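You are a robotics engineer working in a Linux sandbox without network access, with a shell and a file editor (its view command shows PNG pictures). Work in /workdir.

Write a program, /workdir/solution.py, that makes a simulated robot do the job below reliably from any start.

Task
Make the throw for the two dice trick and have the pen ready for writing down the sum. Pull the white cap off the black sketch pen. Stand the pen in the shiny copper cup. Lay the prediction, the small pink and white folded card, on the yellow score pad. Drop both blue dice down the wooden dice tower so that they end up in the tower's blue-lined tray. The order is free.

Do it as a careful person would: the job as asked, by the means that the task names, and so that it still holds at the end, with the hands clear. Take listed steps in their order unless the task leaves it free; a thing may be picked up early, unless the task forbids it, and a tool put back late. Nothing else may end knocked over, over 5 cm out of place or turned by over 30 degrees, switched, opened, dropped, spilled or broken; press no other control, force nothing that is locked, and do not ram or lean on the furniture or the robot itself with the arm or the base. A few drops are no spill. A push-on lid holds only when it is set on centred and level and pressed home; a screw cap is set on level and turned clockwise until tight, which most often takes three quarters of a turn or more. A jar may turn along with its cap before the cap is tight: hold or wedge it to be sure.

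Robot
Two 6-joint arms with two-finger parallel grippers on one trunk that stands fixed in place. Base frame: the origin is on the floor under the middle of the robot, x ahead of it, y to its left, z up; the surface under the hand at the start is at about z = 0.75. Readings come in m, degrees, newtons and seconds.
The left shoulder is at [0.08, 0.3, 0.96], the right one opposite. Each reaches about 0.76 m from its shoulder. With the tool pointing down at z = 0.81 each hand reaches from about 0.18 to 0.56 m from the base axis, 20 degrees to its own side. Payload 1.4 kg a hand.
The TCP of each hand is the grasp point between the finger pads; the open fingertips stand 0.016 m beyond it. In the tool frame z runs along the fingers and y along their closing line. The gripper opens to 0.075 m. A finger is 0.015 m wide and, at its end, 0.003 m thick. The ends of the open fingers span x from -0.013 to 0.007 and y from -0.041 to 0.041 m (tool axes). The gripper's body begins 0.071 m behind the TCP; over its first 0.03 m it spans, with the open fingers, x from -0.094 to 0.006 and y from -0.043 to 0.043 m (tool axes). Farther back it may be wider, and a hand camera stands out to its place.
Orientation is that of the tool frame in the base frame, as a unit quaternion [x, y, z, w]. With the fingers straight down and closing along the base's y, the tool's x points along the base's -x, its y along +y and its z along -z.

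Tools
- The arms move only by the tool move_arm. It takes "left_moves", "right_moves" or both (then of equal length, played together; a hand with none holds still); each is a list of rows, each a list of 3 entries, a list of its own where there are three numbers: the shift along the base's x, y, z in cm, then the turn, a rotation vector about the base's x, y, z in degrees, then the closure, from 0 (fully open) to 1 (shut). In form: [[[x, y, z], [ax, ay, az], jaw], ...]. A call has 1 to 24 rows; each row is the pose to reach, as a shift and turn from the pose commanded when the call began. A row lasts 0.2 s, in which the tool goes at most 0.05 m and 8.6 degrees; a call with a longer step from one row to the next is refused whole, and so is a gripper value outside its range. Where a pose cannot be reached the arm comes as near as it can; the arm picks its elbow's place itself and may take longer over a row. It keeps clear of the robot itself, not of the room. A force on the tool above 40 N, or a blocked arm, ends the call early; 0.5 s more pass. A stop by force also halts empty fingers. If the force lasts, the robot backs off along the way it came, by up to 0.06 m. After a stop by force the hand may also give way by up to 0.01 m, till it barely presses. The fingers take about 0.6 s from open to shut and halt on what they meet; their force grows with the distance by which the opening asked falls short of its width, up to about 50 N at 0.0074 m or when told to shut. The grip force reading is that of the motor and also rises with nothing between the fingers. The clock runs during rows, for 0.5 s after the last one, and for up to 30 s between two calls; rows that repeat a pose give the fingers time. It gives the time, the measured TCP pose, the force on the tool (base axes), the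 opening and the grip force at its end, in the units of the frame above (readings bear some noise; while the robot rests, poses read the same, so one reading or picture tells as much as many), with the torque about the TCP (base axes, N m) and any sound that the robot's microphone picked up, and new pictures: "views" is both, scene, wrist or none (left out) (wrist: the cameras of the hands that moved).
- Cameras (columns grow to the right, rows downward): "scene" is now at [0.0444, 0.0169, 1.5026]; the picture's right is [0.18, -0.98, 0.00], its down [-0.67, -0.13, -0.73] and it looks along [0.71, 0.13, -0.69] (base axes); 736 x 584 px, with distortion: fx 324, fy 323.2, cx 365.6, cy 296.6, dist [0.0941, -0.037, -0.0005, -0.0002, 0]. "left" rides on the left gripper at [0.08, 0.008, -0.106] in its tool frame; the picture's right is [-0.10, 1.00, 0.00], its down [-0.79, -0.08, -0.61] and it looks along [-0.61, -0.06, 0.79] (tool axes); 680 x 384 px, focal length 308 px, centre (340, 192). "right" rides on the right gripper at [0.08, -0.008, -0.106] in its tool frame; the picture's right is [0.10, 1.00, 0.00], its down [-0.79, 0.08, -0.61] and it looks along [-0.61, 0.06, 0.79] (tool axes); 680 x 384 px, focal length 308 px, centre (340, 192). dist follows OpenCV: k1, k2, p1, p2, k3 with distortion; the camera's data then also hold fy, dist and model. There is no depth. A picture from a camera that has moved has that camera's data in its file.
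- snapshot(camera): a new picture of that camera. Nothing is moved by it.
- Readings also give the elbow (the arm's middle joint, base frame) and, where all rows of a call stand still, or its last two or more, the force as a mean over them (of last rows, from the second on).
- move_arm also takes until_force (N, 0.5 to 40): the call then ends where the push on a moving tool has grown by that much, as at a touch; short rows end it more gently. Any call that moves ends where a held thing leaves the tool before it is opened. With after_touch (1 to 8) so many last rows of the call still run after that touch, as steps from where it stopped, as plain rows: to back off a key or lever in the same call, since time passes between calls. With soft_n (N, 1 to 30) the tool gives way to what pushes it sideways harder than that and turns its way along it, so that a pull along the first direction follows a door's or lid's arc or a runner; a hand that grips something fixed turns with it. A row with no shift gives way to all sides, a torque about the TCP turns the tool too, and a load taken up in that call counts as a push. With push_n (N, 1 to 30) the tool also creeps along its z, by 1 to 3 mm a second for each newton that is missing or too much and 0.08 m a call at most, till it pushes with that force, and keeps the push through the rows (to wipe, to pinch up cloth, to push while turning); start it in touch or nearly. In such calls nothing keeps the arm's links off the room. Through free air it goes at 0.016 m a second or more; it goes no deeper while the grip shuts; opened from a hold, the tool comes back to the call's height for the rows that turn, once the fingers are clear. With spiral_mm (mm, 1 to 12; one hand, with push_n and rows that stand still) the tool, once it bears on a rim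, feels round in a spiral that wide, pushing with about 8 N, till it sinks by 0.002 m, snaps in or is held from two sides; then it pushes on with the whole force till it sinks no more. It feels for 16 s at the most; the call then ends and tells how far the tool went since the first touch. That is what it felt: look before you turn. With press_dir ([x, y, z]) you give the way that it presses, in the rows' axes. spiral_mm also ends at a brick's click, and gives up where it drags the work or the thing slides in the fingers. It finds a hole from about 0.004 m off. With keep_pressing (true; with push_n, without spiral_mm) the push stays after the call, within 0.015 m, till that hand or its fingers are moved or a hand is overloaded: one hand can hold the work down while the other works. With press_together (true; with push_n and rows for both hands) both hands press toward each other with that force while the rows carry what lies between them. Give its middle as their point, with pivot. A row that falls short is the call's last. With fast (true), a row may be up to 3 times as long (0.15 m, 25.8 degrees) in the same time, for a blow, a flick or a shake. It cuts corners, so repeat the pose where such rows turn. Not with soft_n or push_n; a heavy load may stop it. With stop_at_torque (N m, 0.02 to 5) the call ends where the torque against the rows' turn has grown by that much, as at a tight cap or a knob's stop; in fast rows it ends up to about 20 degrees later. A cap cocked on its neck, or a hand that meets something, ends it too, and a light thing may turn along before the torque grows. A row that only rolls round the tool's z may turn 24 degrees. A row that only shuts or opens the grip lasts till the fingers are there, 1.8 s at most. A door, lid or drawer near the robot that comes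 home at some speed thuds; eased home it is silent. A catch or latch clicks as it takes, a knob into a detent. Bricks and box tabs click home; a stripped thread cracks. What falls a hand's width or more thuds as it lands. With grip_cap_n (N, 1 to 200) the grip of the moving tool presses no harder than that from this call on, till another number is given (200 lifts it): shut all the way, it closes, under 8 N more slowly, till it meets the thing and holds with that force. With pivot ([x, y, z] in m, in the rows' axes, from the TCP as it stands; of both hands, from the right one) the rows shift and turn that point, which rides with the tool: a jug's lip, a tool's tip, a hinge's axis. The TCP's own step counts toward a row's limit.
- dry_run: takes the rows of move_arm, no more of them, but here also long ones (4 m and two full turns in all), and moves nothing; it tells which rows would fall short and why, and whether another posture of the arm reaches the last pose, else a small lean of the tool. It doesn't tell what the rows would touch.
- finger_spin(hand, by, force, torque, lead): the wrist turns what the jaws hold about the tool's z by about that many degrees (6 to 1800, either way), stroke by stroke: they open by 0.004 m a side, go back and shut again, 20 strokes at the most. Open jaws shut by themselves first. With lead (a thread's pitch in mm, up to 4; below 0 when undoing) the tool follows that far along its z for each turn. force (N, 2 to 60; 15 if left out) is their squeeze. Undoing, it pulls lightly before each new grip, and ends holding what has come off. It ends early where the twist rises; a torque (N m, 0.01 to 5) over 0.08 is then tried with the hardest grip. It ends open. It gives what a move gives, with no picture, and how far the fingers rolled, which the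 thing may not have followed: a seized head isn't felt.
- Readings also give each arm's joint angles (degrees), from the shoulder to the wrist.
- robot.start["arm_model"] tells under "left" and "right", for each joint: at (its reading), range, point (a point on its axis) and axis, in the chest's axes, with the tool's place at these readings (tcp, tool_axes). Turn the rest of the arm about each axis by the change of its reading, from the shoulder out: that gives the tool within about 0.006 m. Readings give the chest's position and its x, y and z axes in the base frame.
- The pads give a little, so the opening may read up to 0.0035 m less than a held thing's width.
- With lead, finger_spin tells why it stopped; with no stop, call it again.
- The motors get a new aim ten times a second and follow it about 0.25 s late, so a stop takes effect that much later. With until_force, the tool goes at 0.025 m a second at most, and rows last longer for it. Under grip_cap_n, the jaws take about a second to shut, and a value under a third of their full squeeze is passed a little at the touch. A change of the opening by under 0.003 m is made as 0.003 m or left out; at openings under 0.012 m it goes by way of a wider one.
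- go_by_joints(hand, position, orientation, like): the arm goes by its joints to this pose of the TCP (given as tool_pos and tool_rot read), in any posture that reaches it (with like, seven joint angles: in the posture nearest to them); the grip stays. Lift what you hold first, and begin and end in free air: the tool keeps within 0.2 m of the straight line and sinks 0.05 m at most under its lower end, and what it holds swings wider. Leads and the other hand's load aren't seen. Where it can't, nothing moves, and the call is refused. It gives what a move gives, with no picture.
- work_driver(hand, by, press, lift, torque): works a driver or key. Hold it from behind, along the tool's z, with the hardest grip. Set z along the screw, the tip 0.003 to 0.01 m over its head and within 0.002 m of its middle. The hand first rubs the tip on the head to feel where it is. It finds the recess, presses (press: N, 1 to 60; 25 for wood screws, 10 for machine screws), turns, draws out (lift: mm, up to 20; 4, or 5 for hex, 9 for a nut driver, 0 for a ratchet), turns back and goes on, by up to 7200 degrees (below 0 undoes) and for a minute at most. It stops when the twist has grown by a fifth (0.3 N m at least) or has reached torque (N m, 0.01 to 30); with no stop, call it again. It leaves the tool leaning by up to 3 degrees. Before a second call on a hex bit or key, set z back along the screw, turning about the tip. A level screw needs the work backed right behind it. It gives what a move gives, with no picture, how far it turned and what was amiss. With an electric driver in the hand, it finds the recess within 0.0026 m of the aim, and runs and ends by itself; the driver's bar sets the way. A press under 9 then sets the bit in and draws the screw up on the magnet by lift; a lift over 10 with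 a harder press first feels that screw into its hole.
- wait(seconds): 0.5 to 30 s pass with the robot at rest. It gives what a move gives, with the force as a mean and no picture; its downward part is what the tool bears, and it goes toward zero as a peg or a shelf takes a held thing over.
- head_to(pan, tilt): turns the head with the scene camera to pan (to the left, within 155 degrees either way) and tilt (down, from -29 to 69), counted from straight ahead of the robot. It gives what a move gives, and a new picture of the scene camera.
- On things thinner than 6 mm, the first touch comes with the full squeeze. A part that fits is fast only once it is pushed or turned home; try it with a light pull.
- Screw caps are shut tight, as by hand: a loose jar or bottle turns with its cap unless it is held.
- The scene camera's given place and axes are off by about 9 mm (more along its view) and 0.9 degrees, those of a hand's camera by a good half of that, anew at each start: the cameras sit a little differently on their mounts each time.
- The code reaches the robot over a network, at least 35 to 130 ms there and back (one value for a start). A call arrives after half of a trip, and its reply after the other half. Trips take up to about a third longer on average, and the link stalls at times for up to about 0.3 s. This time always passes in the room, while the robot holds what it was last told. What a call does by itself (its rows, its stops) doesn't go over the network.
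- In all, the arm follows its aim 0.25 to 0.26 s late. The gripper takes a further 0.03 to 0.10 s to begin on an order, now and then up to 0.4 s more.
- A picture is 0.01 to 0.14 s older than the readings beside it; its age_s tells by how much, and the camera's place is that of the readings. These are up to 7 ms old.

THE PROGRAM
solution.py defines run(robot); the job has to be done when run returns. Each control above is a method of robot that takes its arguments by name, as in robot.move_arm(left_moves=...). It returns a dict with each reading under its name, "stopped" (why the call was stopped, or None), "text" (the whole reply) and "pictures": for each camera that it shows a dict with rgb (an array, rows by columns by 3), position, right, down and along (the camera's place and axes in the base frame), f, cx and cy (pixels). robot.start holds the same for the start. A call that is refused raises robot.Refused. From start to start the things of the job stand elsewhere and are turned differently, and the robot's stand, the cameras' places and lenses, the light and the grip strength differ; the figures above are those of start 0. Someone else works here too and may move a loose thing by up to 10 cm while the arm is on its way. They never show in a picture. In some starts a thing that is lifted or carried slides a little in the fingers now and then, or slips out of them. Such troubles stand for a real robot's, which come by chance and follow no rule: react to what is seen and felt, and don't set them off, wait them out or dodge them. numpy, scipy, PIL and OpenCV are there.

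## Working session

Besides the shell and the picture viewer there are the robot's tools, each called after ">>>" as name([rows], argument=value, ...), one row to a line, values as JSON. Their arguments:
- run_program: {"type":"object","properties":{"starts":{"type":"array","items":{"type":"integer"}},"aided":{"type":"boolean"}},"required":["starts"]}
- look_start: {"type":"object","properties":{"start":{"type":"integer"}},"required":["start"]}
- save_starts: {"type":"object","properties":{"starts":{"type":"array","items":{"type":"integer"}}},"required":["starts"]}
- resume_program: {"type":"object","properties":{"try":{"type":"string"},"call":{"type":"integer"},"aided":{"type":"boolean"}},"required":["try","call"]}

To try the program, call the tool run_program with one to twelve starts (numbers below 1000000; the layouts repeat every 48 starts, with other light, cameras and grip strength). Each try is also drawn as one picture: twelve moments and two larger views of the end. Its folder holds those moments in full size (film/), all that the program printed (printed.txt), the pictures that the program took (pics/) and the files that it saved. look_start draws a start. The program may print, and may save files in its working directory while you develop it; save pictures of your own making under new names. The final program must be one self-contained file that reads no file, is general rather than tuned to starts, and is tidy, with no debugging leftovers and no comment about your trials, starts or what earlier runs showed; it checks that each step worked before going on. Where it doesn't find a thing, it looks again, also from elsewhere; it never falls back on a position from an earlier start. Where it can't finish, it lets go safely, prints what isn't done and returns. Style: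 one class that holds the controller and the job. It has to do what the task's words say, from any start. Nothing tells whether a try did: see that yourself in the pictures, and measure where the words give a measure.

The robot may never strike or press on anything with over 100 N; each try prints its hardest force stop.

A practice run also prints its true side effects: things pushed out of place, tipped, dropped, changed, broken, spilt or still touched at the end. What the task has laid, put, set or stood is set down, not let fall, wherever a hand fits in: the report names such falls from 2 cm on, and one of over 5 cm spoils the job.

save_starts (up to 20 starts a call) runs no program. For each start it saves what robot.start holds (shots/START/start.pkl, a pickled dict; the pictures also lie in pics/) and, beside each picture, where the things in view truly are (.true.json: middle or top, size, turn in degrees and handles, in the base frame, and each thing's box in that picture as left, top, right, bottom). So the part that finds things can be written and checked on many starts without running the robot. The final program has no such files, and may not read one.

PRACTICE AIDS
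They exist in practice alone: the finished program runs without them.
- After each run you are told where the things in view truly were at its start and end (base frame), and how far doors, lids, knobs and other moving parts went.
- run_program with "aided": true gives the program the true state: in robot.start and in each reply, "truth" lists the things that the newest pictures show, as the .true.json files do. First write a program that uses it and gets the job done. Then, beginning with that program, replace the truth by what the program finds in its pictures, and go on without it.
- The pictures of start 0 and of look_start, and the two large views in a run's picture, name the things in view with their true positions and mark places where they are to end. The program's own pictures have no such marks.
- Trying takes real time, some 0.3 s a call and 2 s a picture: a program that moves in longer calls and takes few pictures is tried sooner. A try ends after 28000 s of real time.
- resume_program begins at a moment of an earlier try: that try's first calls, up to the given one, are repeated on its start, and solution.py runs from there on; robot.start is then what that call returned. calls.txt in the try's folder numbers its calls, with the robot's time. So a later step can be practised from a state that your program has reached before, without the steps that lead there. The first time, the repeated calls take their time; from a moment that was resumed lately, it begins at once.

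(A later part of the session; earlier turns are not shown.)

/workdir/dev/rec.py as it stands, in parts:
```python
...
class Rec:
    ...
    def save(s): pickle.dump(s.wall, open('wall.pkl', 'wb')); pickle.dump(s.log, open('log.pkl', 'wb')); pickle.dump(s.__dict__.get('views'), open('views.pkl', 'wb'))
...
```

```bash
cd /workdir/dev; grep -v "glide\|follow\|drive\|send\|grip\|look\|locate \(tower\|pad\|first\|second\|card\)" /tmp/m36.txt | cut -c1-200 | awk '/stand_pen/{f=1} f' | head -120
```

```text
 > stand_pen  #79
  > find_pen  #79
   > need cup pen #79
   > inspect pen #79
    travel left [365, 154, 885]h-24t0 ->  err [-0.1, 0.1, 0.0] F 0 #79 0.1s
    locate cup [{},{}] -> True [537, 302, 750]h-3 q=1.00 #80 0.0s
    locate pen [{},{}]  -> True [400, 80, 750]h95 q=1.00 #80 0.0s
  plan_pick pen [400, 80, 750]h95 [[0.25,[19, 0, 14]h0t35],[0,[18, 0, 14]h0t40],[0.4,[17, 0, 13]h0t48]]  [right] -> [right,[18, 0, 14]h0t40]  #80 0.0s
  > pick_up pen [[0.25,[19, 0, 14]h0t35],[0,[18, 0, 14]h0t40],[0.4,[17, 0, 13]h0t48]] right [18, 0, 14]h0t40 #81
   travel right [399, 98, 814]h-265t40 ->  err [-0.0, -0.0, -0.0] F 0 #84 0.5s
   locate cup [{},{}] -> True [538, 301, 750]h-3 q=1.00 #85 0.0s
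   locate pen [{},{}] -> True [401, 80, 750]h95 q=1.00 #85 0.0s
   locate cup [{},{}] -> True [537, 303, 750]h-3 q=1.00 #88 0.0s
   locate pen [{},{}] -> True [401, 80, 750]h95 q=1.00 #88 0.0s
   > close_on right pen [400, 98, 764]h-265t40 #89
  plan_meeting pen [18, 0, 14]h0t40 -> [1,[370, -62, 814]h90t40]  #91 0.1s
  travel right [370, -62, 814]h90t40 ->  err [-0.0, -0.0, -0.0] F 0 #92 0.0s
  > pull_cap [0.39, 0.201, 0.755] #94
   > take_from_right cap [130, 0, 8]h-180t52 #94
    travel left [370, 50, 848]h-90t52 ->  err [-0.0, 0.0, -0.0] F 0 #96 0.1s
    > close_on left cap [370, 50, 808]h-90t52 #99
   > set_down left [1080] #102
    travel left [465, 222, 818]h-40t52 ->  err [-0.0, 0.0, -0.0] F 0 #102 0.0s
    > release left [465, 222, 768]h-40t52 #105
  > take_from_right barrel [97, 0, 8]h-180t55 #108
   travel left [370, 17, 848]h-90t55 ->  err [-0.0, 0.0, -0.0] F 0 #109 0.0s
   > close_on left barrel [370, 17, 808]h-90t55 #112
  > bring_to left cup  0.096 #116
   travel left [536, 305, 955]h-240t35 ->  err [-0.0, -0.0, -0.0] F 0 #119 0.2s
   locate cap [{},{}] -> True [472, 214, 750]h140 q=0.00 #120 0.0s
   locate cup [{},{}] -> True [537, 304, 750]h-3 q=0.00 #120 0.0s
   locate cap [{},{}] -> True [472, 214, 750]h140 q=0.00 #123 0.0s
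   locate cup [{},{}] -> True [537, 301, 750]h-3 q=0.00 #123 0.0s
  > release left [536, 306, 859]h-240t35 0.096 #124
 > survey  #127
  locate cup [] -> True [585, 237, 750]h-21 #127 0.0s
  locate barrel [] -> True [610, 291, 750]h171 #127 0.0s
  locate cap [] -> True [474, 213, 750]h140 #127 0.0s
 share_covered {} -> 1  #127 0.0s
 standing_likeness {} -> 0  #127 0.0s
 travel left [522, 237, 949]h-7t15 ->  err [-0.0, 0.0, 0.0] F 0 #129 0.1s
 locate cup [{}] -> True [585, 238, 750]h-21 q=0.00 #130 0.0s
 standing_likeness {} -> 0  #130 0.0s
 travel right [379, 39, 1069]h46t30 ->  err [-0.0, -0.0, 0.0] F 0 #133 0.2s
 locate cup [{}] -> True [586, 238, 750]h-21 q=0.00 #134 0.0s
 standing_likeness {} -> 0  #134 0.0s
 > stand_pen  #135
  > find_pen  #135
   > need cup barrel #135
   > inspect barrel #135
    travel left [487, 321, 873]h-25t15 ->  err [-0.0, 0.0, -0.0] F 0 #136 0.2s
    locate cup [{},{}] -> True [586, 237, 750]h-21 q=0.00 #137 0.0s
    locate cap [{},{}] -> True [473, 214, 750]h140 q=0.00 #137 0.0s
    locate barrel [{},{}]  -> True [609, 289, 750]h171 q=0.00 #137 0.0s
  plan_pick barrel [609, 289, 750]h171 [[0.25,[19, 0, 14]h0t35],[0,[18, 0, 14]h0t40],[0.4,[17, 0, 13]h0t48]]  [right] ->   #137 0.0s
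  > shift barrel [30] [90,60]  #138
   plan_pick barrel [400, -64, 750]h90 [[0.25,[19, 0, 14]h0t35],[0,[18, 0, 14]h0t40],[0.4,[17, 0, 13]h0t48]]  [right] -> [right,[18, 0, 14]h0t40]  #137 0.0s
   plan_pick barrel [368, -55, 750]h60 [[0.25,[19, 0, 14]h0t35],[0,[18, 0, 14]h0t40],[0.4,[17, 0, 13]h0t48]]  [right] -> [right,[18, 0, 14]h0t40]  #137 0.0s
   plan_pick barrel [424, -64, 750]h90 [[0.25,[19, 0, 14]h0t35],[0,[18, 0, 14]h0t40],[0.4,[17, 0, 13]h0t48]]  [right] -> [right,[18, 0, 14]h0t40]  #137 0.0s
   plan_pick barrel [392, -55, 750]h60 [[0.25,[19, 0, 14]h0t35],[0,[18, 0, 14]h0t40],[0.4,[17, 0, 13]h0t48]]  [right] -> [right,[18, 0, 14]h0t40]  #137 0.0s
   plan_pick barrel [400, -40, 750]h90 [[0.25,[19, 0, 14]h0t35],[0,[18, 0, 14]h0t40],[0.4,[17, 0, 13]h0t48]]  [right] -> [right,[18, 0, 14]h0t40]  #137 0.0s
   plan_pick barrel [368, -31, 750]h60 [[0.25,[19, 0, 14]h0t35],[0,[18, 0, 14]h0t40],[0.4,[17, 0, 13]h0t48]]  [right] -> [right,[18, 0, 14]h0t40]  #137 0.0s
   plan_pick barrel [400, -88, 750]h90 [[0.25,[19, 0, 14]h0t35],[0,[18, 0, 14]h0t40],[0.4,[17, 0, 13]h0t48]]  [right] -> [right,[18, 0, 14]h0t40]  #137 0.0s
   plan_pick barrel [368, -79, 750]h60 [[0.25,[19, 0, 14]h0t35],[0,[18, 0, 14]h0t40],[0.4,[17, 0, 13]h0t48]]  [right] -> [right,[18, 0, 14]h0t40]  #137 0.0s
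   plan_pick barrel [424, -40, 750]h90 [[0.25,[19, 0, 14]h0t35],[0,[18, 0, 14]h0t40],[0.4,[17, 0, 13]h0t48]]  [right] -> [right,[18, 0, 14]h0t40]  #137 0.0s
   plan_pick barrel [392, -31, 750]h60 [[0.25,[19, 0, 14]h0t35],[0,[18, 0, 14]h0t40],[0.4,[17, 0, 13]h0t48]]  [right] -> [right,[18, 0, 14]h0t40]  #137 0.0s
   plan_pick barrel [400, -16, 750]h90 [[0.25,[19, 0, 14]h0t35],[0,[18, 0, 14]h0t40],[0.4,[17, 0, 13]h0t48]]  [right] -> [right,[18, 0, 14]h0t40]  #137 0.0s
   plan_pick barrel [368, -7, 750]h60 [[0.25,[19, 0, 14]h0t35],[0,[18, 0, 14]h0t40],[0.4,[17, 0, 13]h0t48]]  [right] -> [right,[18, 0, 14]h0t40]  #137 0.0s
   plan_pick barrel [609, 289, 750]h171 [30]  ->   #137 0.0s
TROUBLE no hand can take the pen #137
 > clear_up  #138
 > survey  #139
  locate cup [] -> True [585, 237, 750]h-21 #139 0.0s
  locate barrel [] -> True [611, 291, 750]h171 #139 0.0s
  locate cap [] -> True [472, 214, 750]h140 #139 0.0s
 share_covered {} -> 1  #139 0.0s
 standing_likeness {} -> 0  #139 0.0s
 travel left [522, 237, 949]h-7t15 ->  err [-0.0, 0.0, 0.0] F 0 #141 0.1s
 locate cup [{}] -> True [586, 238, 750]h-21 q=0.00 #142 0.0s
 standing_likeness {} -> 0  #142 0.0s
 travel right [379, 39, 1069]h46t30 ->  err [-0.0, -0.0, 0.0] F 0 #145 0.2s
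 locate cup [{}] -> True [586, 238, 750]h-21 q=0.00 #146 0.0s
 standing_likeness {} -> 0  #146 0.0s
 > stand_pen  #147
  > find_pen  #147
   > need cup barrel #147
   > inspect barrel #147
    travel left [488, 320, 873]h-25t15 ->  err [-0.0, 0.0, -0.0] F 0 #148 0.2s
    locate cup [{},{}] -> True [586, 239, 750]h-21 q=0.00 #149 0.0s
    locate cap [{},{}] -> True [471, 214, 750]h140 q=0.00 #149 0.0s
    locate barrel [{},{}]  -> True [610, 290, 750]h171 q=0.00 #149 0.0s
  plan_pick barrel [610, 290, 750]h171 [[0.25,[19, 0, 14]h0t35],[0,[18, 0, 14]h0t40],[0.4,[17, 0, 13]h0t48]]  [right] ->   #149 0.0s
  > shift barrel [30] [90,60]  #150
   plan_pick barrel [400, -64, 750]h90 [[0.25,[19, 0, 14]h0t35],[0,[18, 0, 14]h0t40],[0.4,[17, 0, 13]h0t48]]  [right] -> [right,[18, 0, 14]h0t40]  #149 0.0s
   plan_pick barrel [368, -55, 750]h60 [[0.25,[19, 0, 14]h0t35],[0,[18, 0, 14]h0t40],[0.4,[17, 0, 13]h0t48]]  [right] -> [right,[18, 0, 14]h0t40]  #149 0.0s
   plan_pick barrel [424, -64, 750]h90 [[0.25,[19, 0, 14]h0t35],[0,[18, 0, 14]h0t40],[0.4,[17, 0, 13]h0t48]]  [right] -> [right,[18, 0, 14]h0t40]  #149 0.0s
   plan_pick barrel [392, -55, 750]h60 [[0.25,[19, 0, 14]h0t35],[0,[18, 0, 14]h0t40],[0.4,[17, 0, 13]h0t48]]  [right] -> [right,[18, 0, 14]h0t40]  #149 0.0s
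   plan_pick barrel [400, -40, 750]h90 [[0.25,[19, 0, 14]h0t35],[0,[18, 0, 14]h0t40],[0.4,[17, 0, 13]h0t48]]  [right] -> [right,[18, 0, 14]h0t40]  #149 0.0s
   plan_pick barrel [368, -31, 750]h60 [[0.25,[19, 0, 14]h0t35],[0,[18, 0, 14]h0t40],[0.4,[17, 0, 13]h0t48]]  [right] -> [right,[18, 0, 14]h0t40]  #149 0.0s
   plan_pick barrel [400, -88, 750]h90 [[0.25,[19, 0, 14]h0t35],[0,[18, 0, 14]h0t40],[0.4,[17, 0, 13]h0t48]]  [right] -> [right,[18, 0, 14]h0t40]  #149 0.0s
   plan_pick barrel [368, -79, 750]h60 [[0.25,[19, 0, 14]h0t35],[0,[18, 0, 14]h0t40],[0.4,[17, 0, 13]h0t48]]  [right] -> [right,[18, 0, 14]h0t40]  #149 0.0s
   plan_pick barrel [424, -40, 750]h90 [[0.25,[19, 0, 14]h0t35],[0,[18, 0, 14]h0t40],[0.4,[17, 0, 13]h0t48]]  [right] -> [right,[18, 0, 14]h0t40]  #149 0.0s
   plan_pick barrel [392, -31, 750]h60 [[0.25,[19, 0, 14]h0t35],[0,[18, 0, 14]h0t40],[0.4,[17, 0, 13]h0t48]]  [right] -> [right,[18, 0, 14]h0t40]  #149 0.0s
   plan_pick barrel [400, -16, 750]h90 [[0.25,[19, 0, 14]h0t35],[0,[18, 0, 14]h0t40],[0.4,[17, 0, 13]h0t48]]  [right] -> [right,[18, 0, 14]h0t40]  #149 0.0s
   plan_pick barrel [368, -7, 750]h60 [[0.25,[19, 0, 14]h0t35],[0,[18, 0, 14]h0t40],[0.4,[17, 0, 13]h0t48]]  [right] -> [right,[18, 0, 14]h0t40]  #149 0.0s
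   plan_pick barrel [610, 290, 750]h171 [30]  ->   #149 0.0s
TROUBLE no hand can take the pen #149
 > clear_up  #150
 > survey  #151
  locate cup [] -> True [585, 239, 750]h-21 #151 0.0s
  locate barrel [] -> True [610, 289, 750]h171 #151 0.0s
  locate cap [] -> True [473, 214, 750]h140 #151 0.0s
 share_covered {} -> 1  #151 0.0s
 standing_likeness {} -> 0  #151 0.0s
 travel left [522, 239, 949]h-7t15 ->  err [-0.0, 0.0, 0.0] F 0 #153 0.1s
 locate cup [{}] -> True [586, 236, 750]h-21 q=0.00 #154 0.0s
 standing_likeness {} -> 0  #154 0.0s
 travel right [379, 40, 1069]h46t30 ->  err [-0.0, -0.0, 0.0] F 0 #157 0.2s
 locate cup [{}] -> True [586, 239, 750]h-21 q=0.00 #158 0.0s
 standing_likeness {} -> 0  #158 0.0s
```

>>> run_program(starts=[14423,14471,14459,14420,14422,14425,14428,14431])

```text
start 14423: the program ran to its end; ended at 480 s after 187 calls; force stops 0; side effects: none; picture: runs/042_start14423/film.png
truly, at the start (base frame, m): black sketch pen middle [0.445, 0.094, 0.755], turned -85.0 degrees; folded card middle [0.56, 0.214, 0.75], turned -59.0 degrees; score pad middle [0.727, 0.138, 0.754], turned -64.0 degrees; blue die middle [0.523, 0.093, 0.759], turned 160.0 degrees; dice tower middle [0.712, -0.231, 0.865], turned 103.0 degrees; blue die middle [0.674, -0.043, 0.759], turned -135.0 degrees; conjuring cup middle [0.429, 0.264, 0.79], turned 3.0 degrees; pen cap middle [0.44, 0.151, 0.755], turned -85.0 degrees; folded card leaf middle [0.553, 0.211, 0.764], turned to 0.3 degrees (shut -50.0, open 120.0); paper drawer middle [0.529, -0.55, 0.643], slid to 0.0 (shut 0.0, open 0.3); dice drawer middle [0.529, 0.55, 0.643], slid to 0.0 (shut 0.0, open 0.3); white die middle [0.635, 0.645, 0.758], turned -40.0 degrees
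truly, at the end (base frame, m): black sketch pen middle [0.426, 0.263, 0.818], turned -121.0 degrees; folded card middle [0.725, 0.149, 0.758], turned 2.0 degrees; score pad middle [0.727, 0.138, 0.754], turned -64.0 degrees; dice tower middle [0.712, -0.231, 0.865], turned 103.0 degrees; blue die middle [0.739, -0.211, 0.765], turned -146.0 degrees; dice tray middle [0.445, 0.735, 0.769], turned -88.0 degrees; conjuring cup middle [0.429, 0.264, 0.79], turned 3.0 degrees
truly, parts that move: folded card leaf turns from -50 (shut) to 120 (open) degrees: 0.3 at the start, 0.3 to 4.9 on the way, 0.6 at the end; paper drawer slides from 0 (shut) to 300 (open) mm: 0 at the start, 0 to 0 on the way, 0 at the end; dice drawer slides from 0 (shut) to 300 (open) mm: 0 at the start, 0 to 0 on the way, 0 at the end; card box tongue turns from 0 (shut) to 95 (open) degrees: -7 at the start, -7 to -7 on the way, -7 at the end; card box flap turns from 0 (shut) to 90 (open) degrees: 37 at the start, 37 to 37 on the way, 37 at the end
Done: both dice down the tower, into its tray
Done: the card on the pad
Done: the cap off the pen and the pen in the cup

start 14471: the program ran to its end; ended at 469 s after 184 calls; force stops 0; side effects: none; picture: runs/042_start14471/film.png
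truly, at the start (base frame, m): black sketch pen middle [0.445, 0.094, 0.755], turned -85.0 degrees; folded card middle [0.56, 0.214, 0.75], turned -59.0 degrees; score pad middle [0.727, 0.138, 0.754], turned -64.0 degrees; blue die middle [0.523, 0.093, 0.759], turned 160.0 degrees; dice tower middle [0.712, -0.231, 0.865], turned 103.0 degrees; blue die middle [0.674, -0.043, 0.759], turned -135.0 degrees; conjuring cup middle [0.429, 0.264, 0.79], turned 3.0 degrees; pen cap middle [0.44, 0.151, 0.755], turned -85.0 degrees; folded card leaf middle [0.553, 0.211, 0.764], turned to 0.3 degrees (shut -50.0, open 120.0); paper drawer middle [0.529, -0.55, 0.643], slid to 0.0 (shut 0.0, open 0.3); dice drawer middle [0.529, 0.55, 0.643], slid to 0.0 (shut 0.0, open 0.3); white die middle [0.635, 0.645, 0.758], turned -40.0 degrees
truly, at the end (base frame, m): black sketch pen middle [0.426, 0.264, 0.818], turned -118.0 degrees; folded card middle [0.726, 0.149, 0.758], turned -10.0 degrees; score pad middle [0.727, 0.138, 0.754], turned -64.0 degrees; dice tower middle [0.712, -0.231, 0.865], turned 103.0 degrees; blue die middle [0.819, -0.185, 0.765], turned 126.0 degrees; dice tray middle [0.445, 0.735, 0.769], turned -88.0 degrees; conjuring cup middle [0.429, 0.264, 0.79], turned 3.0 degrees
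truly, parts that move: folded card leaf turns from -50 (shut) to 120 (open) degrees: 0.3 at the start, 0.3 to 1.1 on the way, 1.1 at the end; paper drawer slides from 0 (shut) to 300 (open) mm: 0 at the start, 0 to 0 on the way, 0 at the end; dice drawer slides from 0 (shut) to 300 (open) mm: 0 at the start, 0 to 0 on the way, 0 at the end; card box tongue turns from 0 (shut) to 95 (open) degrees: -7 at the start, -7 to -7 on the way, -7 at the end; card box flap turns from 0 (shut) to 90 (open) degrees: 37 at the start, 37 to 37 on the way, 37 at the end
Done: both dice down the tower, into its tray
Done: the card on the pad
Done: the cap off the pen and the pen in the cup

start 14459: the program ran to its end; ended at 404 s after 167 calls; force stops 0; side effects: none; picture: runs/042_start14459/film.png
truly, at the start (base frame, m): black sketch pen middle [0.345, 0.044, 0.755], turned -85.0 degrees; copper cup top [0.41, 0.1, 0.754], turned 176.0 degrees; folded card middle [0.423, 0.283, 0.75], turned -63.0 degrees; score pad middle [0.651, 0.063, 0.754], turned -142.0 degrees; blue die middle [0.364, -0.079, 0.759], turned 113.0 degrees; dice tower middle [0.543, -0.385, 0.865], turned 133.0 degrees; blue die middle [0.585, -0.125, 0.759], turned -180.0 degrees; folded card leaf middle [0.416, 0.28, 0.764], turned to 0.3 degrees (shut -50.0, open 120.0); conjuring cup middle [0.41, 0.1, 0.79], turned 176.0 degrees; pen cap middle [0.34, 0.101, 0.755], turned -85.0 degrees; dice drawer middle [0.429, 0.5, 0.643], slid to 0.0 (shut 0.0, open 0.3); white die middle [0.535, 0.595, 0.758], turned -40.0 degrees; white die middle [0.5, 0.65, 0.758], turned -78.0 degrees; dice tray middle [0.345, 0.685, 0.769], turned -88.0 degrees; white die middle [0.565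, 0.65, 0.758], turned -110.0 degrees; card box tongue middle [0.794, -0.286, 0.769], turned to -7.0 degrees (shut 0.0, open 95.0)
truly, at the end (base frame, m): black sketch pen middle [0.387, 0.09, 0.815], turned -139.0 degrees; folded card middle [0.654, 0.084, 0.758], turned -30.0 degrees; score pad middle [0.651, 0.063, 0.754], turned -142.0 degrees; blue die middle [0.607, -0.314, 0.765], turned -135.0 degrees; dice tower middle [0.543, -0.385, 0.865], turned 133.0 degrees; blue die middle [0.618, -0.338, 0.765], turned 12.0 degrees; dice tray middle [0.345, 0.685, 0.769], turned -88.0 degrees; white die middle [0.5, 0.65, 0.758], turned -78.0 degrees; paper drawer middle [0.429, -0.6, 0.643], slid to 0.0 (shut 0.0, open 0.3); dice drawer middle [0.429, 0.5, 0.643], slid to 0.0 (shut 0.0, open 0.3); white die middle [0.535, 0.595, 0.758], turned -40.0 degrees
truly, parts that move: folded card leaf turns from -50 (shut) to 120 (open) degrees: 0.3 at the start, 0.3 to 15.2 on the way, 0.9 at the end; dice drawer slides from 0 (shut) to 300 (open) mm: 0 at the start, 0 to 0 on the way, 0 at the end; card box tongue turns from 0 (shut) to 95 (open) degrees: -7 at the start, -7 to -7 on the way, -7 at the end; card box flap turns from 0 (shut) to 90 (open) degrees: 37 at the start, 37 to 37 on the way, 37 at the end; paper drawer slides from 0 (shut) to 300 (open) mm: 0 at the start, 0 to 0 on the way, 0 at the end; dice cage turns from 0 (shut) to 180 (open) degrees: 0 at the start, 0 to 0 on the way, 0 at the end; card box right tab turns from 90 (shut) to 95 (open) degrees: 80 at the start, 80 to 80 on the way, 80 at the end; number nine tile turns from 0 (shut) to 118 (open) degrees: -0 at the start, -0 to -0 on the way, -0 at the end
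Done: both dice down the tower, into its tray
Done: the card on the pad
Done: the cap off the pen and the pen in the cup

start 14420: the program ran to its end; ended at 444 s after 182 calls; force stops 0; side effects: none; picture: runs/042_start14420/film.png
truly, at the start (base frame, m): black sketch pen middle [0.345, 0.144, 0.755], turned -85.0 degrees; copper cup top [0.275, 0.246, 0.754], turned 102.0 degrees; folded card middle [0.477, 0.399, 0.75], turned 174.0 degrees; score pad middle [0.58, 0.138, 0.754], turned -133.0 degrees; blue die middle [0.482, -0.067, 0.759], turned 178.0 degrees; dice tower middle [0.533, -0.295, 0.865], turned -138.0 degrees; blue die middle [0.676, 0.005, 0.759], turned -83.0 degrees; conjuring cup middle [0.275, 0.246, 0.79], turned 102.0 degrees; pen cap middle [0.34, 0.201, 0.755], turned -85.0 degrees; folded card leaf middle [0.478, 0.406, 0.764], turned to 0.3 degrees (shut -50.0, open 120.0); paper drawer middle [0.429, -0.5, 0.643], slid to 0.0 (shut 0.0, open 0.3); card box right tab middle [0.774, -0.206, 0.76], turned to 80.0 degrees (shut 90.0, open 95.0); card box tongue middle [0.794, -0.186, 0.769], turned to -7.0 degrees (shut 0.0, open 95.0); card box flap middle [0.793, -0.185, 0.758], turned to 37.0 degrees (shut 0.0, open 90.0)
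truly, at the end (base frame, m): black sketch pen middle [0.273, 0.246, 0.818], turned 101.0 degrees; copper cup top [0.275, 0.246, 0.754], turned 102.0 degrees; folded card middle [0.56, 0.141, 0.758], turned 99.0 degrees; score pad middle [0.58, 0.138, 0.754], turned -133.0 degrees; blue die middle [0.463, -0.27, 0.765], turned -92.0 degrees; dice tower middle [0.533, -0.295, 0.865], turned -138.0 degrees; blue die middle [0.5, -0.22, 0.765], turned 115.0 degrees; dice tray middle [0.345, 0.785, 0.769], turned -88.0 degrees; conjuring cup middle [0.275, 0.246, 0.79], turned 102.0 degrees; dice drawer middle [0.429, 0.6, 0.643], slid to 0.0 (shut 0.0, open 0.3); coin middle [0.46, -0.75, 0.751], turned -90.0 degrees; paper drawer middle [0.429, -0.5, 0.643], slid to 0.0 (shut 0.0, open 0.3); coin middle [0.485, -0.722, 0.751], turned -10.0 degrees; white die middle [0.5, 0.75, 0.758], turned -78.0 degrees; coin middle [0.472, -0.782, 0.751], turned -50.0 degrees; white die middle [0.535, 0.695, 0.758], turned -40.0 degrees
truly, parts that move: folded card leaf turns from -50 (shut) to 120 (open) degrees: 0.3 at the start, -0.1 to 1 on the way, 1 at the end; paper drawer slides from 0 (shut) to 300 (open) mm: 0 at the start, 0 to 0 on the way, 0 at the end; card box right tab turns from 90 (shut) to 95 (open) degrees: 80 at the start, 80 to 80 on the way, 80 at the end; card box tongue turns from 0 (shut) to 95 (open) degrees: -7 at the start, -7 to -7 on the way, -7 at the end; card box flap turns from 0 (shut) to 90 (open) degrees: 37 at the start, 37 to 37 on the way, 37 at the end; dice drawer slides from 0 (shut) to 300 (open) mm: 0 at the start, 0 to 0 on the way, 0 at the end; dice cage turns from 0 (shut) to 180 (open) degrees: 0 at the start, 0 to 0 on the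 way, 0 at the end; number nine tile turns from 0 (shut) to 118 (open) degrees: -0 at the start, -0 to -0 on the way, -0 at the end
Done: both dice down the tower, into its tray
Done: the card on the pad
Done: the cap off the pen and the pen in the cup

start 14422: the program ran to its end; ended at 482 s after 191 calls; force stops 0; side effects: none; picture: runs/042_start14422/film.png
truly, at the start (base frame, m): black sketch pen middle [0.345, 0.094, 0.755], turned -85.0 degrees; copper cup top [0.423, 0.313, 0.754], turned -172.0 degrees; folded card middle [0.459, 0.177, 0.75], turned -168.0 degrees; score pad middle [0.614, 0.241, 0.754], turned -126.0 degrees; blue die middle [0.388, -0.031, 0.759], turned 93.0 degrees; dice tower middle [0.56, -0.3, 0.865], turned 6.0 degrees; blue die middle [0.539, -0.098, 0.759], turned 153.0 degrees; conjuring cup middle [0.423, 0.313, 0.79], turned -172.0 degrees; folded card leaf middle [0.458, 0.184, 0.764], turned to 0.3 degrees (shut -50.0, open 120.0); pen cap middle [0.34, 0.151, 0.755], turned -85.0 degrees; dice drawer middle [0.429, 0.55, 0.643], slid to 0.0 (shut 0.0, open 0.3); white die middle [0.535, 0.645, 0.758], turned -40.0 degrees; card box right tab middle [0.774, -0.256, 0.76], turned to 80.0 degrees (shut 90.0, open 95.0); card box tongue middle [0.794, -0.236, 0.769], turned to -7.0 degrees (shut 0.0, open 95.0); card box flap middle [0.793, -0.235, 0.758], turned to 37.0 degrees (shut 0.0, open 90.0); card box middle [0.824, -0.277, 0.76], turned -144.0 degrees
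truly, at the end (base frame, m): black sketch pen middle [0.426, 0.338, 0.815], turned -99.0 degrees; folded card middle [0.613, 0.241, 0.758], turned -141.0 degrees; score pad middle [0.614, 0.241, 0.754], turned -126.0 degrees; blue die middle [0.593, -0.348, 0.765], turned 118.0 degrees; dice tower middle [0.56, -0.3, 0.865], turned 6.0 degrees; blue die middle [0.571, -0.405, 0.765], turned 70.0 degrees; dice tray middle [0.345, 0.735, 0.769], turned -88.0 degrees; conjuring cup middle [0.423, 0.313, 0.79], turned -173.0 degrees; dice drawer middle [0.429, 0.55, 0.643], slid to 0.0 (shut 0.0, open 0.3); paper drawer middle [0.429, -0.55, 0.643], slid to 0.0 (shut 0.0, open 0.3); white die middle [0.5, 0.7, 0.758], turned -78.0 degrees; white die middle [0.535, 0.645, 0.758], turned -40.0 degrees; coin middle [0.46, -0.8, 0.751], turned -90.0 degrees; coin middle [0.485, -0.772, 0.751], turned -10.0 degrees
truly, parts that move: folded card leaf turns from -50 (shut) to 120 (open) degrees: 0.3 at the start, -0.6 to 3.4 on the way, 0.9 at the end; dice drawer slides from 0 (shut) to 300 (open) mm: 0 at the start, 0 to 0 on the way, 0 at the end; card box right tab turns from 90 (shut) to 95 (open) degrees: 80 at the start, 80 to 80 on the way, 80 at the end; card box tongue turns from 0 (shut) to 95 (open) degrees: -7 at the start, -7 to -7 on the way, -7 at the end; card box flap turns from 0 (shut) to 90 (open) degrees: 37 at the start, 37 to 37 on the way, 37 at the end; paper drawer slides from 0 (shut) to 300 (open) mm: 0 at the start, 0 to 0 on the way, 0 at the end; dice cage turns from 0 (shut) to 180 (open) degrees: 0 at the start, 0 to 0 on the way, 0 at the end; number nine tile turns from 0 (shut) to 118 (open) degrees: -0 at the start, -0 to -0 on the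 way, -0 at the end
Setback: the card has been moved
Done: both dice down the tower, into its tray
Done: the card on the pad
Done: the cap off the pen and the pen in the cup

start 14425: the program ran to its end; ended at 419 s after 177 calls; force stops 0; side effects: none; picture: runs/042_start14425/film.png
truly, at the start (base frame, m): black sketch pen middle [0.395, 0.044, 0.755], turned -85.0 degrees; copper cup top [0.488, 0.069, 0.754], turned 10.0 degrees; folded card middle [0.498, 0.251, 0.75], turned 175.0 degrees; score pad middle [0.701, 0.105, 0.754], turned -168.0 degrees; blue die middle [0.414, -0.044, 0.759], turned 164.0 degrees; dice tower middle [0.638, -0.293, 0.865], turned 6.0 degrees; blue die middle [0.633, -0.106, 0.759], turned -141.0 degrees; folded card leaf middle [0.498, 0.258, 0.764], turned to 0.3 degrees (shut -50.0, open 120.0); pen cap middle [0.39, 0.101, 0.755], turned -85.0 degrees; conjuring cup middle [0.488, 0.069, 0.79], turned 10.0 degrees; dice drawer middle [0.479, 0.5, 0.643], slid to 0.0 (shut 0.0, open 0.3); white die middle [0.585, 0.595, 0.758], turned -40.0 degrees; dice tray middle [0.395, 0.685, 0.769], turned -88.0 degrees; white die middle [0.615, 0.65, 0.758], turned -110.0 degrees
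truly, at the end (base frame, m): black sketch pen middle [0.486, 0.069, 0.818], turned -141.0 degrees; folded card middle [0.691, 0.109, 0.758], turned 162.0 degrees; score pad middle [0.701, 0.105, 0.754], turned -168.0 degrees; blue die middle [0.672, -0.402, 0.765], turned -82.0 degrees; dice tower middle [0.638, -0.293, 0.865], turned 6.0 degrees; blue die middle [0.625, -0.408, 0.765], turned -90.0 degrees; dice tray middle [0.395, 0.685, 0.769], turned -88.0 degrees
truly, parts that move: folded card leaf turns from -50 (shut) to 120 (open) degrees: 0.3 at the start, 0.3 to 1.3 on the way, 0.4 at the end; dice drawer slides from 0 (shut) to 300 (open) mm: 0 at the start, 0 to 0 on the way, 0 at the end; card box tongue turns from 0 (shut) to 95 (open) degrees: -7 at the start, -7 to -7 on the way, -7 at the end; card box flap turns from 0 (shut) to 90 (open) degrees: 37 at the start, 37 to 37 on the way, 37 at the end; paper drawer slides from 0 (shut) to 300 (open) mm: 0 at the start, 0 to 0 on the way, 0 at the end; dice cage turns from 0 (shut) to 180 (open) degrees: 0 at the start, 0 to 0 on the way, 0 at the end; number nine tile turns from 0 (shut) to 118 (open) degrees: -0 at the start, -0 to -0 on the way, -0 at the end; number eight tile turns from 0 (shut) to 118 (open) degrees: -0 at the start, -0 to -0 on the way, -0 at the end
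Done: both dice down the tower, into its tray
Done: the card on the pad
Done: the cap off the pen and the pen in the cup

start 14428: the program ran to its end; ended at 455 s after 180 calls; force stops 0; side effects: none; picture: runs/042_start14428/film.png
truly, at the start (base frame, m): black sketch pen middle [0.345, 0.094, 0.755], turned -85.0 degrees; copper cup top [0.39, 0.27, 0.754], turned -180.0 degrees; folded card middle [0.494, 0.327, 0.75], turned -157.0 degrees; score pad middle [0.543, 0.175, 0.754], turned -78.0 degrees; blue die middle [0.479, -0.011, 0.759], turned -14.0 degrees; dice tower middle [0.524, -0.315, 0.865], turned -166.0 degrees; blue die middle [0.592, 0.024, 0.759], turned 3.0 degrees; conjuring cup middle [0.39, 0.27, 0.79], turned -180.0 degrees; folded card leaf middle [0.492, 0.334, 0.764], turned to 0.3 degrees (shut -50.0, open 120.0); pen cap middle [0.34, 0.151, 0.755], turned -85.0 degrees; dice drawer middle [0.429, 0.55, 0.643], slid to 0.0 (shut 0.0, open 0.3); paper drawer middle [0.429, -0.55, 0.643], slid to 0.0 (shut 0.0, open 0.3); white die middle [0.535, 0.645, 0.758], turned -40.0 degrees
truly, at the end (base frame, m): black sketch pen middle [0.387, 0.269, 0.818], turned -118.0 degrees; folded card middle [0.517, 0.179, 0.758], turned 59.0 degrees; score pad middle [0.543, 0.175, 0.754], turned -78.0 degrees; blue die middle [0.512, -0.236, 0.765], turned -60.0 degrees; dice tower middle [0.524, -0.315, 0.865], turned -166.0 degrees; blue die middle [0.533, -0.304, 0.765], turned -171.0 degrees; dice tray middle [0.345, 0.735, 0.769], turned -88.0 degrees; paper drawer middle [0.429, -0.55, 0.643], slid to 0.0 (shut 0.0, open 0.3); conjuring cup middle [0.39, 0.27, 0.79], turned 180.0 degrees; dice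 drawer middle [0.429, 0.55, 0.643], slid to 0.0 (shut 0.0, open 0.3); coin middle [0.46, -0.8, 0.751], turned -90.0 degrees; white die middle [0.5, 0.7, 0.758], turned -78.0 degrees; coin middle [0.485, -0.772, 0.751], turned -10.0 degrees
truly, parts that move: folded card leaf turns from -50 (shut) to 120 (open) degrees: 0.3 at the start, 0.3 to 7.9 on the way, 0.8 at the end; dice drawer slides from 0 (shut) to 300 (open) mm: 0 at the start, 0 to 0 on the way, 0 at the end; paper drawer slides from 0 (shut) to 300 (open) mm: 0 at the start, 0 to 0 on the way, 0 at the end; card box tongue turns from 0 (shut) to 95 (open) degrees: -7 at the start, -7 to -7 on the way, -7 at the end; card box flap turns from 0 (shut) to 90 (open) degrees: 37 at the start, 37 to 37 on the way, 37 at the end; card box right tab turns from 90 (shut) to 95 (open) degrees: 80 at the start, 80 to 80 on the way, 80 at the end; dice cage turns from 0 (shut) to 180 (open) degrees: 0 at the start, 0 to 0 on the way, 0 at the end; number nine tile turns from 0 (shut) to 118 (open) degrees: -0 at the start, -0 to -0 on the way, -0 at the end
Done: both dice down the tower, into its tray
Done: the card on the pad
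Done: the cap off the pen and the pen in the cup

start 14431: the program ran to its end; ended at 874 s after 313 calls; force stops 0; side effects: none; picture: runs/042_start14431/film.png
truly, at the start (base frame, m): black sketch pen middle [0.395, 0.044, 0.755], turned -85.0 degrees; folded card middle [0.502, 0.285, 0.75], turned 42.0 degrees; score pad middle [0.595, 0.157, 0.754], turned -85.0 degrees; blue die middle [0.519, -0.141, 0.759], turned -136.0 degrees; dice tower middle [0.641, -0.325, 0.865], turned 69.0 degrees; blue die middle [0.662, -0.037, 0.759], turned -177.0 degrees; conjuring cup middle [0.416, 0.213, 0.79], turned 168.0 degrees; folded card leaf middle [0.507, 0.279, 0.764], turned to 0.3 degrees (shut -50.0, open 120.0); pen cap middle [0.39, 0.101, 0.755], turned -85.0 degrees; dice drawer middle [0.479, 0.5, 0.643], slid to 0.0 (shut 0.0, open 0.3); white die middle [0.585, 0.595, 0.758], turned -40.0 degrees; white die middle [0.55, 0.65, 0.758], turned -78.0 degrees; dice tray middle [0.395, 0.685, 0.769], turned -88.0 degrees; white die middle [0.615, 0.65, 0.758], turned -110.0 degrees
truly, at the end (base frame, m): black sketch pen middle [0.404, -0.005, 0.754], turned 28.0 degrees; folded card middle [0.581, 0.169, 0.758], turned -21.0 degrees; score pad middle [0.595, 0.157, 0.754], turned -85.0 degrees; dice tower middle [0.641, -0.325, 0.865], turned 69.0 degrees; dice tray middle [0.395, 0.685, 0.769], turned -88.0 degrees; white die middle [0.55, 0.65, 0.758], turned -78.0 degrees; dice drawer middle [0.479, 0.5, 0.643], slid to 0.0 (shut 0.0, open 0.3); conjuring cup middle [0.416, 0.213, 0.79], turned 168.0 degrees
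truly, parts that move: folded card leaf turns from -50 (shut) to 120 (open) degrees: 0.3 at the start, -21.2 to 2.3 on the way, 0.6 at the end; dice drawer slides from 0 (shut) to 300 (open) mm: 0 at the start, 0 to 0 on the way, 0 at the end; card box tongue turns from 0 (shut) to 95 (open) degrees: -7 at the start, -7 to -7 on the way, -7 at the end; card box flap turns from 0 (shut) to 90 (open) degrees: 37 at the start, 37 to 37 on the way, 37 at the end; paper drawer slides from 0 (shut) to 300 (open) mm: 0 at the start, 0 to 0 on the way, 0 at the end; number nine tile turns from 0 (shut) to 118 (open) degrees: -0 at the start, -0 to -0 on the way, -0 at the end; dice cage turns from 0 (shut) to 180 (open) degrees: 0 at the start, 0 to 0 on the way, 0 at the end; number eight tile turns from 0 (shut) to 118 (open) degrees: -0 at the start, -0 to -0 on the way, -0 at the end
Setback: the left hand missed the cap
Setback: the left arm was stopped: out of reach
Setback: no hand can take the pen
Setback: no hand can take the pen
Setback: no hand can take the pen
Setback: no hand can take the pen
Setback: no hand can take the pen
Setback: no hand can take the pen
Done: both dice down the tower, into its tray
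Done: the card on the pad
NOT done: the cap off the pen and the pen in the cup
```

View /workdir/runs/042_start14431/film.png

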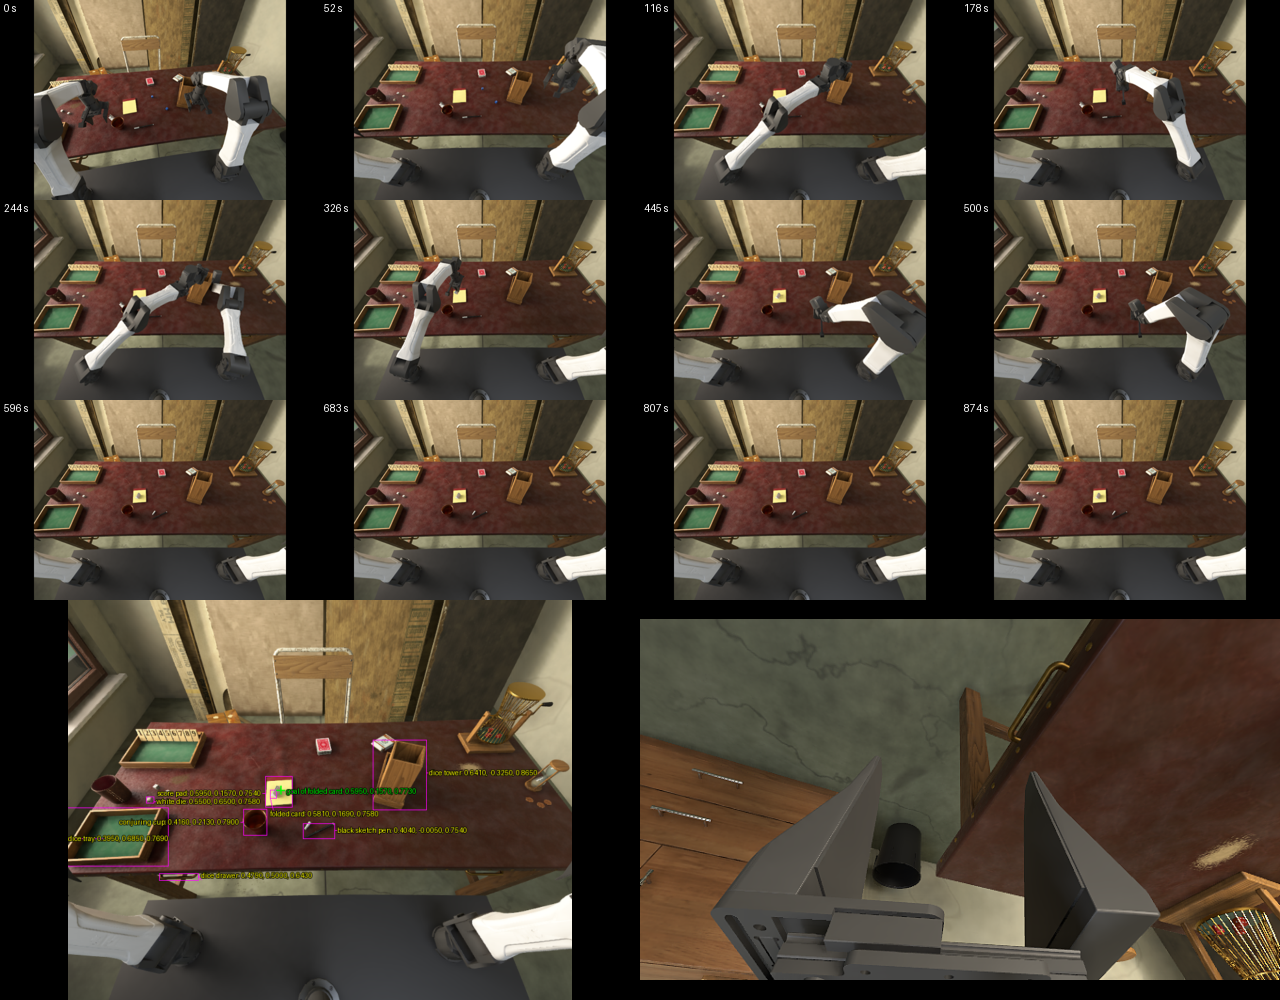

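```bash
cd /workdir/runs/042_start14431 && ls pics | grep png | tr '\n' ' ' | sed 's/.png//g'; echo; awk '$4!="move_arm"' calls.txt | tr '\n' ';'; cat ../../dev/v.py; cat ../../dev/rec.py; cat ../../dev/exp8.py
```

```text
000_left 000_right 000_scene 004_scene 005_scene 008_left 010_left 017_right 019_right 023_scene 026_right 027_scene 034_left 035_scene 041_left 042_scene 048_left 050_scene 058_left 059_scene 077_scene 081_right 082_scene 089_left 090_scene 095_left 096_scene 102_left 103_scene 111_left 112_scene 129_scene 133_right 136_left 138_scene 141_left 142_scene 145_left 146_scene 151_left 152_scene 158_left 159_scene 164_scene 167_right 171_left 172_scene 177_right 178_scene 181_right 182_scene 187_right 191_left 207_right 215_scene 218_right 220_right 221_scene 224_right 225_scene 229_right 230_scene 235_right 239_left 252_left 260_right 268_scene 271_right 274_left 275_scene 280_scene 283_right 286_left 287_scene 292_scene 295_right 298_left 299_scene 304_scene 307_right 310_left 311_scene 316_scene 319_right 322_left 323_scene 328_scene 331_right 334_left 335_scene 340_scene 343_right 
3 9.6 s head_to;4 10.9 s snapshot;17 54.8 s snapshot;20 71.7 s snapshot;26 89.5 s snapshot;32 97.3 s snapshot;38 109.2 s snapshot;46 120.9 s snapshot;60 158.0 s snapshot;64 177.6 s snapshot;71 197.6 s snapshot;77 205.8 s snapshot;83 218.1 s snapshot;91 231.5 s snapshot;106 269.6 s snapshot;113 301.5 s snapshot;117 309.2 s snapshot;121 315.2 s snapshot;127 326.3 s snapshot;134 335.6 s snapshot;139 347.6 s snapshot;146 379.1 s snapshot;152 395.9 s snapshot;156 401.5 s snapshot;172 430.7 s wait;173 431.5 s go_by_joints;175 434.1 s go_by_joints;187 460.8 s snapshot;193 484.2 s snapshot;197 492.9 s snapshot;202 500.5 s snapshot;217 551.4 s wait;218 552.2 s go_by_joints;220 554.8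 s go_by_joints;237 595.5 s snapshot;244 626.0 s snapshot;245 632.1 s wait;246 632.9 s go_by_joints;247 633.7 s go_by_joints;249 638.7 s snapshot;256 669.5 s snapshot;257 675.7 s wait;258 676.5 s go_by_joints;259 677.2 s go_by_joints;261 682.6 s snapshot;268 710.9 s snapshot;269 717.6 s wait;270 718.5 s go_by_joints;271 719.2 s go_by_joints;273 724.2 s snapshot;280 752.5 s snapshot;281 758.1 s wait;282 758.9 s go_by_joints;283 759.7 s go_by_joints;285 764.5 s snapshot;292 794.3 s snapshot;293 800.3 s wait;294 801.1 s go_by_joints;295 801.9 s go_by_joints;297 807.3 s snapshot;304 836.5 s snapshot;305 842.9 s wait;306 843.7 s go_by_joints;307 844.5 s go_by_joints;309 849.3 s snapshot;"""usage: v.py run call[:colour[:thing]] ... ; shows pictures with models; importable"""
exec(open('/workdir/dev/load.py').read().split('RUNS=')[0]);exec('def undist'+open('/workdir/dev/load.py').read().split('def undist')[1])
def RUN(run):
    run=os.path.basename(glob.glob(f'/workdir/runs/{run}*')[0]);return LOG(run),pickle.load(open(f'/workdir/runs/{run}/views.pkl','rb'))
def VIEW(L,V,c,cam=None):
    v=[v for v in V if v['call']==c and cam in(None,v['cam'])][0];p=L[c][2]['pictures'][v['cam']];z=2 if v['cam']=='scene' else 1
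    w=make_view(p,z);w.update(v);w['valid']=np.unpackbits(v['valid'])[:w['red'].size].reshape(w['red'].shape).astype(np.float32);w['rgb']=undist(p,z);return w
def things(w):
    return {**w['places'],**{n:chain(w['poses'][h],undo(g)) for h,(n,g) in w['held'].items()}}
def draw(w,col=None,focus=None,models=True,zoom=1):
    im=bgr(w) if not col else cv2.cvtColor((np.clip(colour(w,col),0,1)*255).astype(np.uint8),cv2.COLOR_GRAY2BGR)
    im=cv2.resize(im,None,fx=zoom,fy=zoom,interpolation=cv2.INTER_CUBIC)
    if models:
        cv2.drawContours(im,cv2.findContours(cv2.resize(w['valid'],None,fx=zoom,fy=zoom).astype(np.uint8),cv2.RETR_LIST,cv2.CHAIN_APPROX_SIMPLE)[0],-1,(255,128,0),1)
        for n,p in things(w).items():
            for so in body_of(n,p):
                if ((so-w['at'])@w['axes'][2]).min()>0.01: cv2.polylines(im,[cv2.convexHull(((project(w,so)+.5)*zoom).astype(np.int32))],True,(0,255,0),1)
    if focus or w['cam']=='scene':
        c=project(w,middle_of(focus,things(w)[focus]) if focus else np.array([.5,.05,.78]));im=crop(im,c*zoom,680,384)
    cv2.putText(im,f"{w['call']} {w['cam']}",(5,15),0,.5,(0,255,255));return im
def tr(r,names):
    return [(t['name'][-8:],t.get('centre'),t.get('yaw'),t.get('tilt'),t.get('now')) for t in r.get('truth',[]) if any(n in t['name'] for n in names)]
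if __name__=='__main__':
    L,V=RUN(sys.argv[1]);ims=[]
    for a in sys.argv[2:]:
        a=(a.split(':')+['','',''])[:4];ims.append(draw(VIEW(L,V,int(a[0])),a[1].strip('-'),a[2].replace('_',' '),a[1]!='-',float(a[3] or 1)))
    montage(ims,'view/a.png',2)


import pickle, sys, time, json, traceback
np.set_printoptions(precision=4, suppress=True, linewidth=200)
class Rec:
    """dev: records all calls"""
    def __init__(s, robot):
        s._r = robot; s.wall = []; s.start = robot.start; s.Refused = robot.Refused; s.log = [('start', {}, robot.start)]
    def __getattr__(s, n):
        f = getattr(s._r, n)
        def g(**k):
            t0 = time.time()
            try: r = f(**k)
            except s._r.Refused as e:
                s.log.append((n, k, {'refused': str(e)})); raise
            s.log.append((n, k, r)); s.wall.append((t0, time.time())); return r
        return g
    def save(s): pickle.dump(s.wall, open('wall.pkl', 'wb')); pickle.dump(s.log, open('log.pkl', 'wb')); pickle.dump(s.__dict__.get('views'), open('views.pkl', 'wb'))
def start_no():
    import os
    return int(os.getcwd().split('start')[-1].split('_')[0])
def instrument(d, robot, F):
    """dev: traces methods, and keeps the calibrated views"""
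    import functools
    depth = [0]; robot.views = []
    def short(x):
        if isinstance(x, dict) and 'lens' in x: return f"view{x.get('call')}" + ''
        if isinstance(x, tuple) and len(x) == 2 and isinstance(x[1], np.ndarray) and x[1].shape == (3, 3):
            z = x[1][:, 2]
            return f"{(x[0]*1e3).round().astype(int).tolist()}" + (f"h{heading_of(x[1][:, 0]):.0f}" if z[2] > .99 else f"h{heading_of(x[1][:, 1])-90:.0f}t{np.degrees(np.arccos(np.clip(-z[2], -1, 1))):.0f}")
        if isinstance(x, (list, tuple)): return '[' + ','.join(map(short, x)) + ']' if len(x) < 4 else f'[{len(x)}]'
        if isinstance(x, np.ndarray): return str(x.round(3).tolist())
        if isinstance(x, float): return f'{x:.4g}'
        return '' if callable(x) or isinstance(x, range) else str(x)
    def wrapm(n):
        f = getattr(d, n)
        @functools.wraps(f)
        def g(*a, **k):
            c0 = len(robot.log); t0 = time.process_time(); depth[0] += 1
            if n in BIG: F.write(' '*depth[0] + f"> {n} {' '.join(map(short, a))} #{c0}\n")
            try: r = f(*a, **k)
            finally: depth[0] -= 1
            ex = ''
            if n in ('hand_view', 'look_ahead') and r:
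                r['call'] = len(robot.log)-1 if d.reading is not robot.start else 0
                robot.views.append(dict(call=r['call'], cam=a[0] if a else 'scene', at=r['at'], axes=r['axes'], valid=np.packbits(r['valid'] > 0), places=dict(d.places), held=dict(d.held), poses={h: d.pose(h) for h in HANDS}))
                if n == 'look_ahead': return r
                ex = f"play {d.play[a[0]].round(1).tolist()}"
            if n == 'locate': ex = (short(d.places[a[0]]) if a[0] in d.places else '-') + (f" q={likeness(a[0], d.places[a[0]], d.without_others(a[0], a[1])):.2f}" if a[0] in d.places and a[1] else '')
            if n in ('glide', 'travel'): ex = f"err {((d.pose(a[0])[0]-a[1][0])*1e3).round(1).tolist()} F {d.reading[a[0]+'_force']}"
            if n not in BIG: F.write(' '*depth[0] + f" {n} {' '.join(map(short, a))} -> {short(r) if r is not None else ''} {ex} #{len(robot.log)-1} {time.process_time()-t0:.1f}s\n"); F.flush()
            return r
        setattr(d, n, g)
    BIG = [n for n in 'survey inspect pick_up close_on release set_down shift bring_to rake drop_die throw_die lay_card stand_pen pull_cap take_from_right clear_up need find_pen'.split() if hasattr(d, n)]
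    att = d.attempt
    def attempt(action):
        def g():
            try: action()
            except Exception as e: F.write(f'TROUBLE {e} #{len(robot.log)-1}\n'); raise
        return att(g)
    d.attempt = attempt
    for n in BIG + [n for n in 'hand_view look_ahead locate glide travel grip plan_pick plan_guard plan_drop plan_meeting count_dice refit_held share_covered standing_likeness'.split() if hasattr(d, n)]: wrapm(n)
    d.parts = {k: tuple(getattr(d, f.__name__) for f in v) for k, v in d.parts.items()}
def run(robot):
    robot = Rec(robot); LOGF = open('dev.txt', 'w')
    d = DiceTrick(robot); instrument(d, robot, LOGF)
    try:
        d.run()
        LOGF.write('FINAL LOOKS\n')
        for n, p, t in (('tower', LINING.mean(axis=0), d.count_dice), ('pad', PAD_HEIGHT*UP, d.share_covered), ('cup', CUP_HEIGHT*UP, d.standing_likeness)):
            d.confirm(n, p, None, lambda v: v is not None and t(v))
        for h in HANDS: d.park(h)
    except Exception:
        LOGF.write(traceback.format_exc()); print(traceback.format_exc()[-300:])
    finally:
        robot.save(); LOGF.close()
```

```bash
cd /workdir/runs/042_start14431/pics && python3 -c "
from PIL import Image,ImageDraw
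names=['181_right','187_right','191_left','229_right','235_right','239_left','252_left','274_left']
W=Image.new('RGB',(1360,384*4))
for i,n in enumerate(names):
    im=Image.open(n+'.png').convert('RGB');ImageDraw.Draw(im).text((4,4),n,fill=(255,255,0));W.paste(im,((i%2)*680,(i//2)*384))
W.save('/workdir/view/a.png')
"; sed -n '156,236p' ../calls.txt | cut -d' ' -f1,2,4 | sed 's/ move_arm//' | tr '\n' ';'
```

```text
156 401.5 snapshot;157 404.4;158 405.7;159 407.7;160 409.8;161 410.8;162 412.2;163 415.5;164 418.5;165 419.4;166 421.4;167 422.8;168 424.6;169 425.8;170 427.0;171 429.2;172 430.7 wait;173 431.5 go_by_joints;174 433.3;175 434.1 go_by_joints;176 437.4;177 440.4;178 445.2;179 446.2;180 448.2;181 449.6;182 450.8;183 452.6;184 453.8;185 456.0;186 460.7;187 460.8 snapshot;188 467.2;189 472.4;190 473.4;191 482.7;192 483.7;193 484.2 snapshot;194 488.0;195 491.4;196 492.4;197 492.9 snapshot;198 496.4;199 498.0;200 499.4;201 500.4;202 500.5 snapshot;203 504.8;204 506.0;205 508.1;206 513.5;207 514.5;208 516.0;209 519.6;210 522.6;211 523.6;212 525.8;213 527.6;214 528.8;215 532.2;216 549.8;217 551.4 wait;218 552.2 go_by_joints;219 554.0;220 554.8 go_by_joints;221 562.0;222 563.0;223 565.4;224 567.2;225 568.4;226 570.4;227 574.0;228 576.9;229 579.0;230 580.0;231 582.2;232 583.8;233 585.0;234 587.0;235 591.5;236 595.4;
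```

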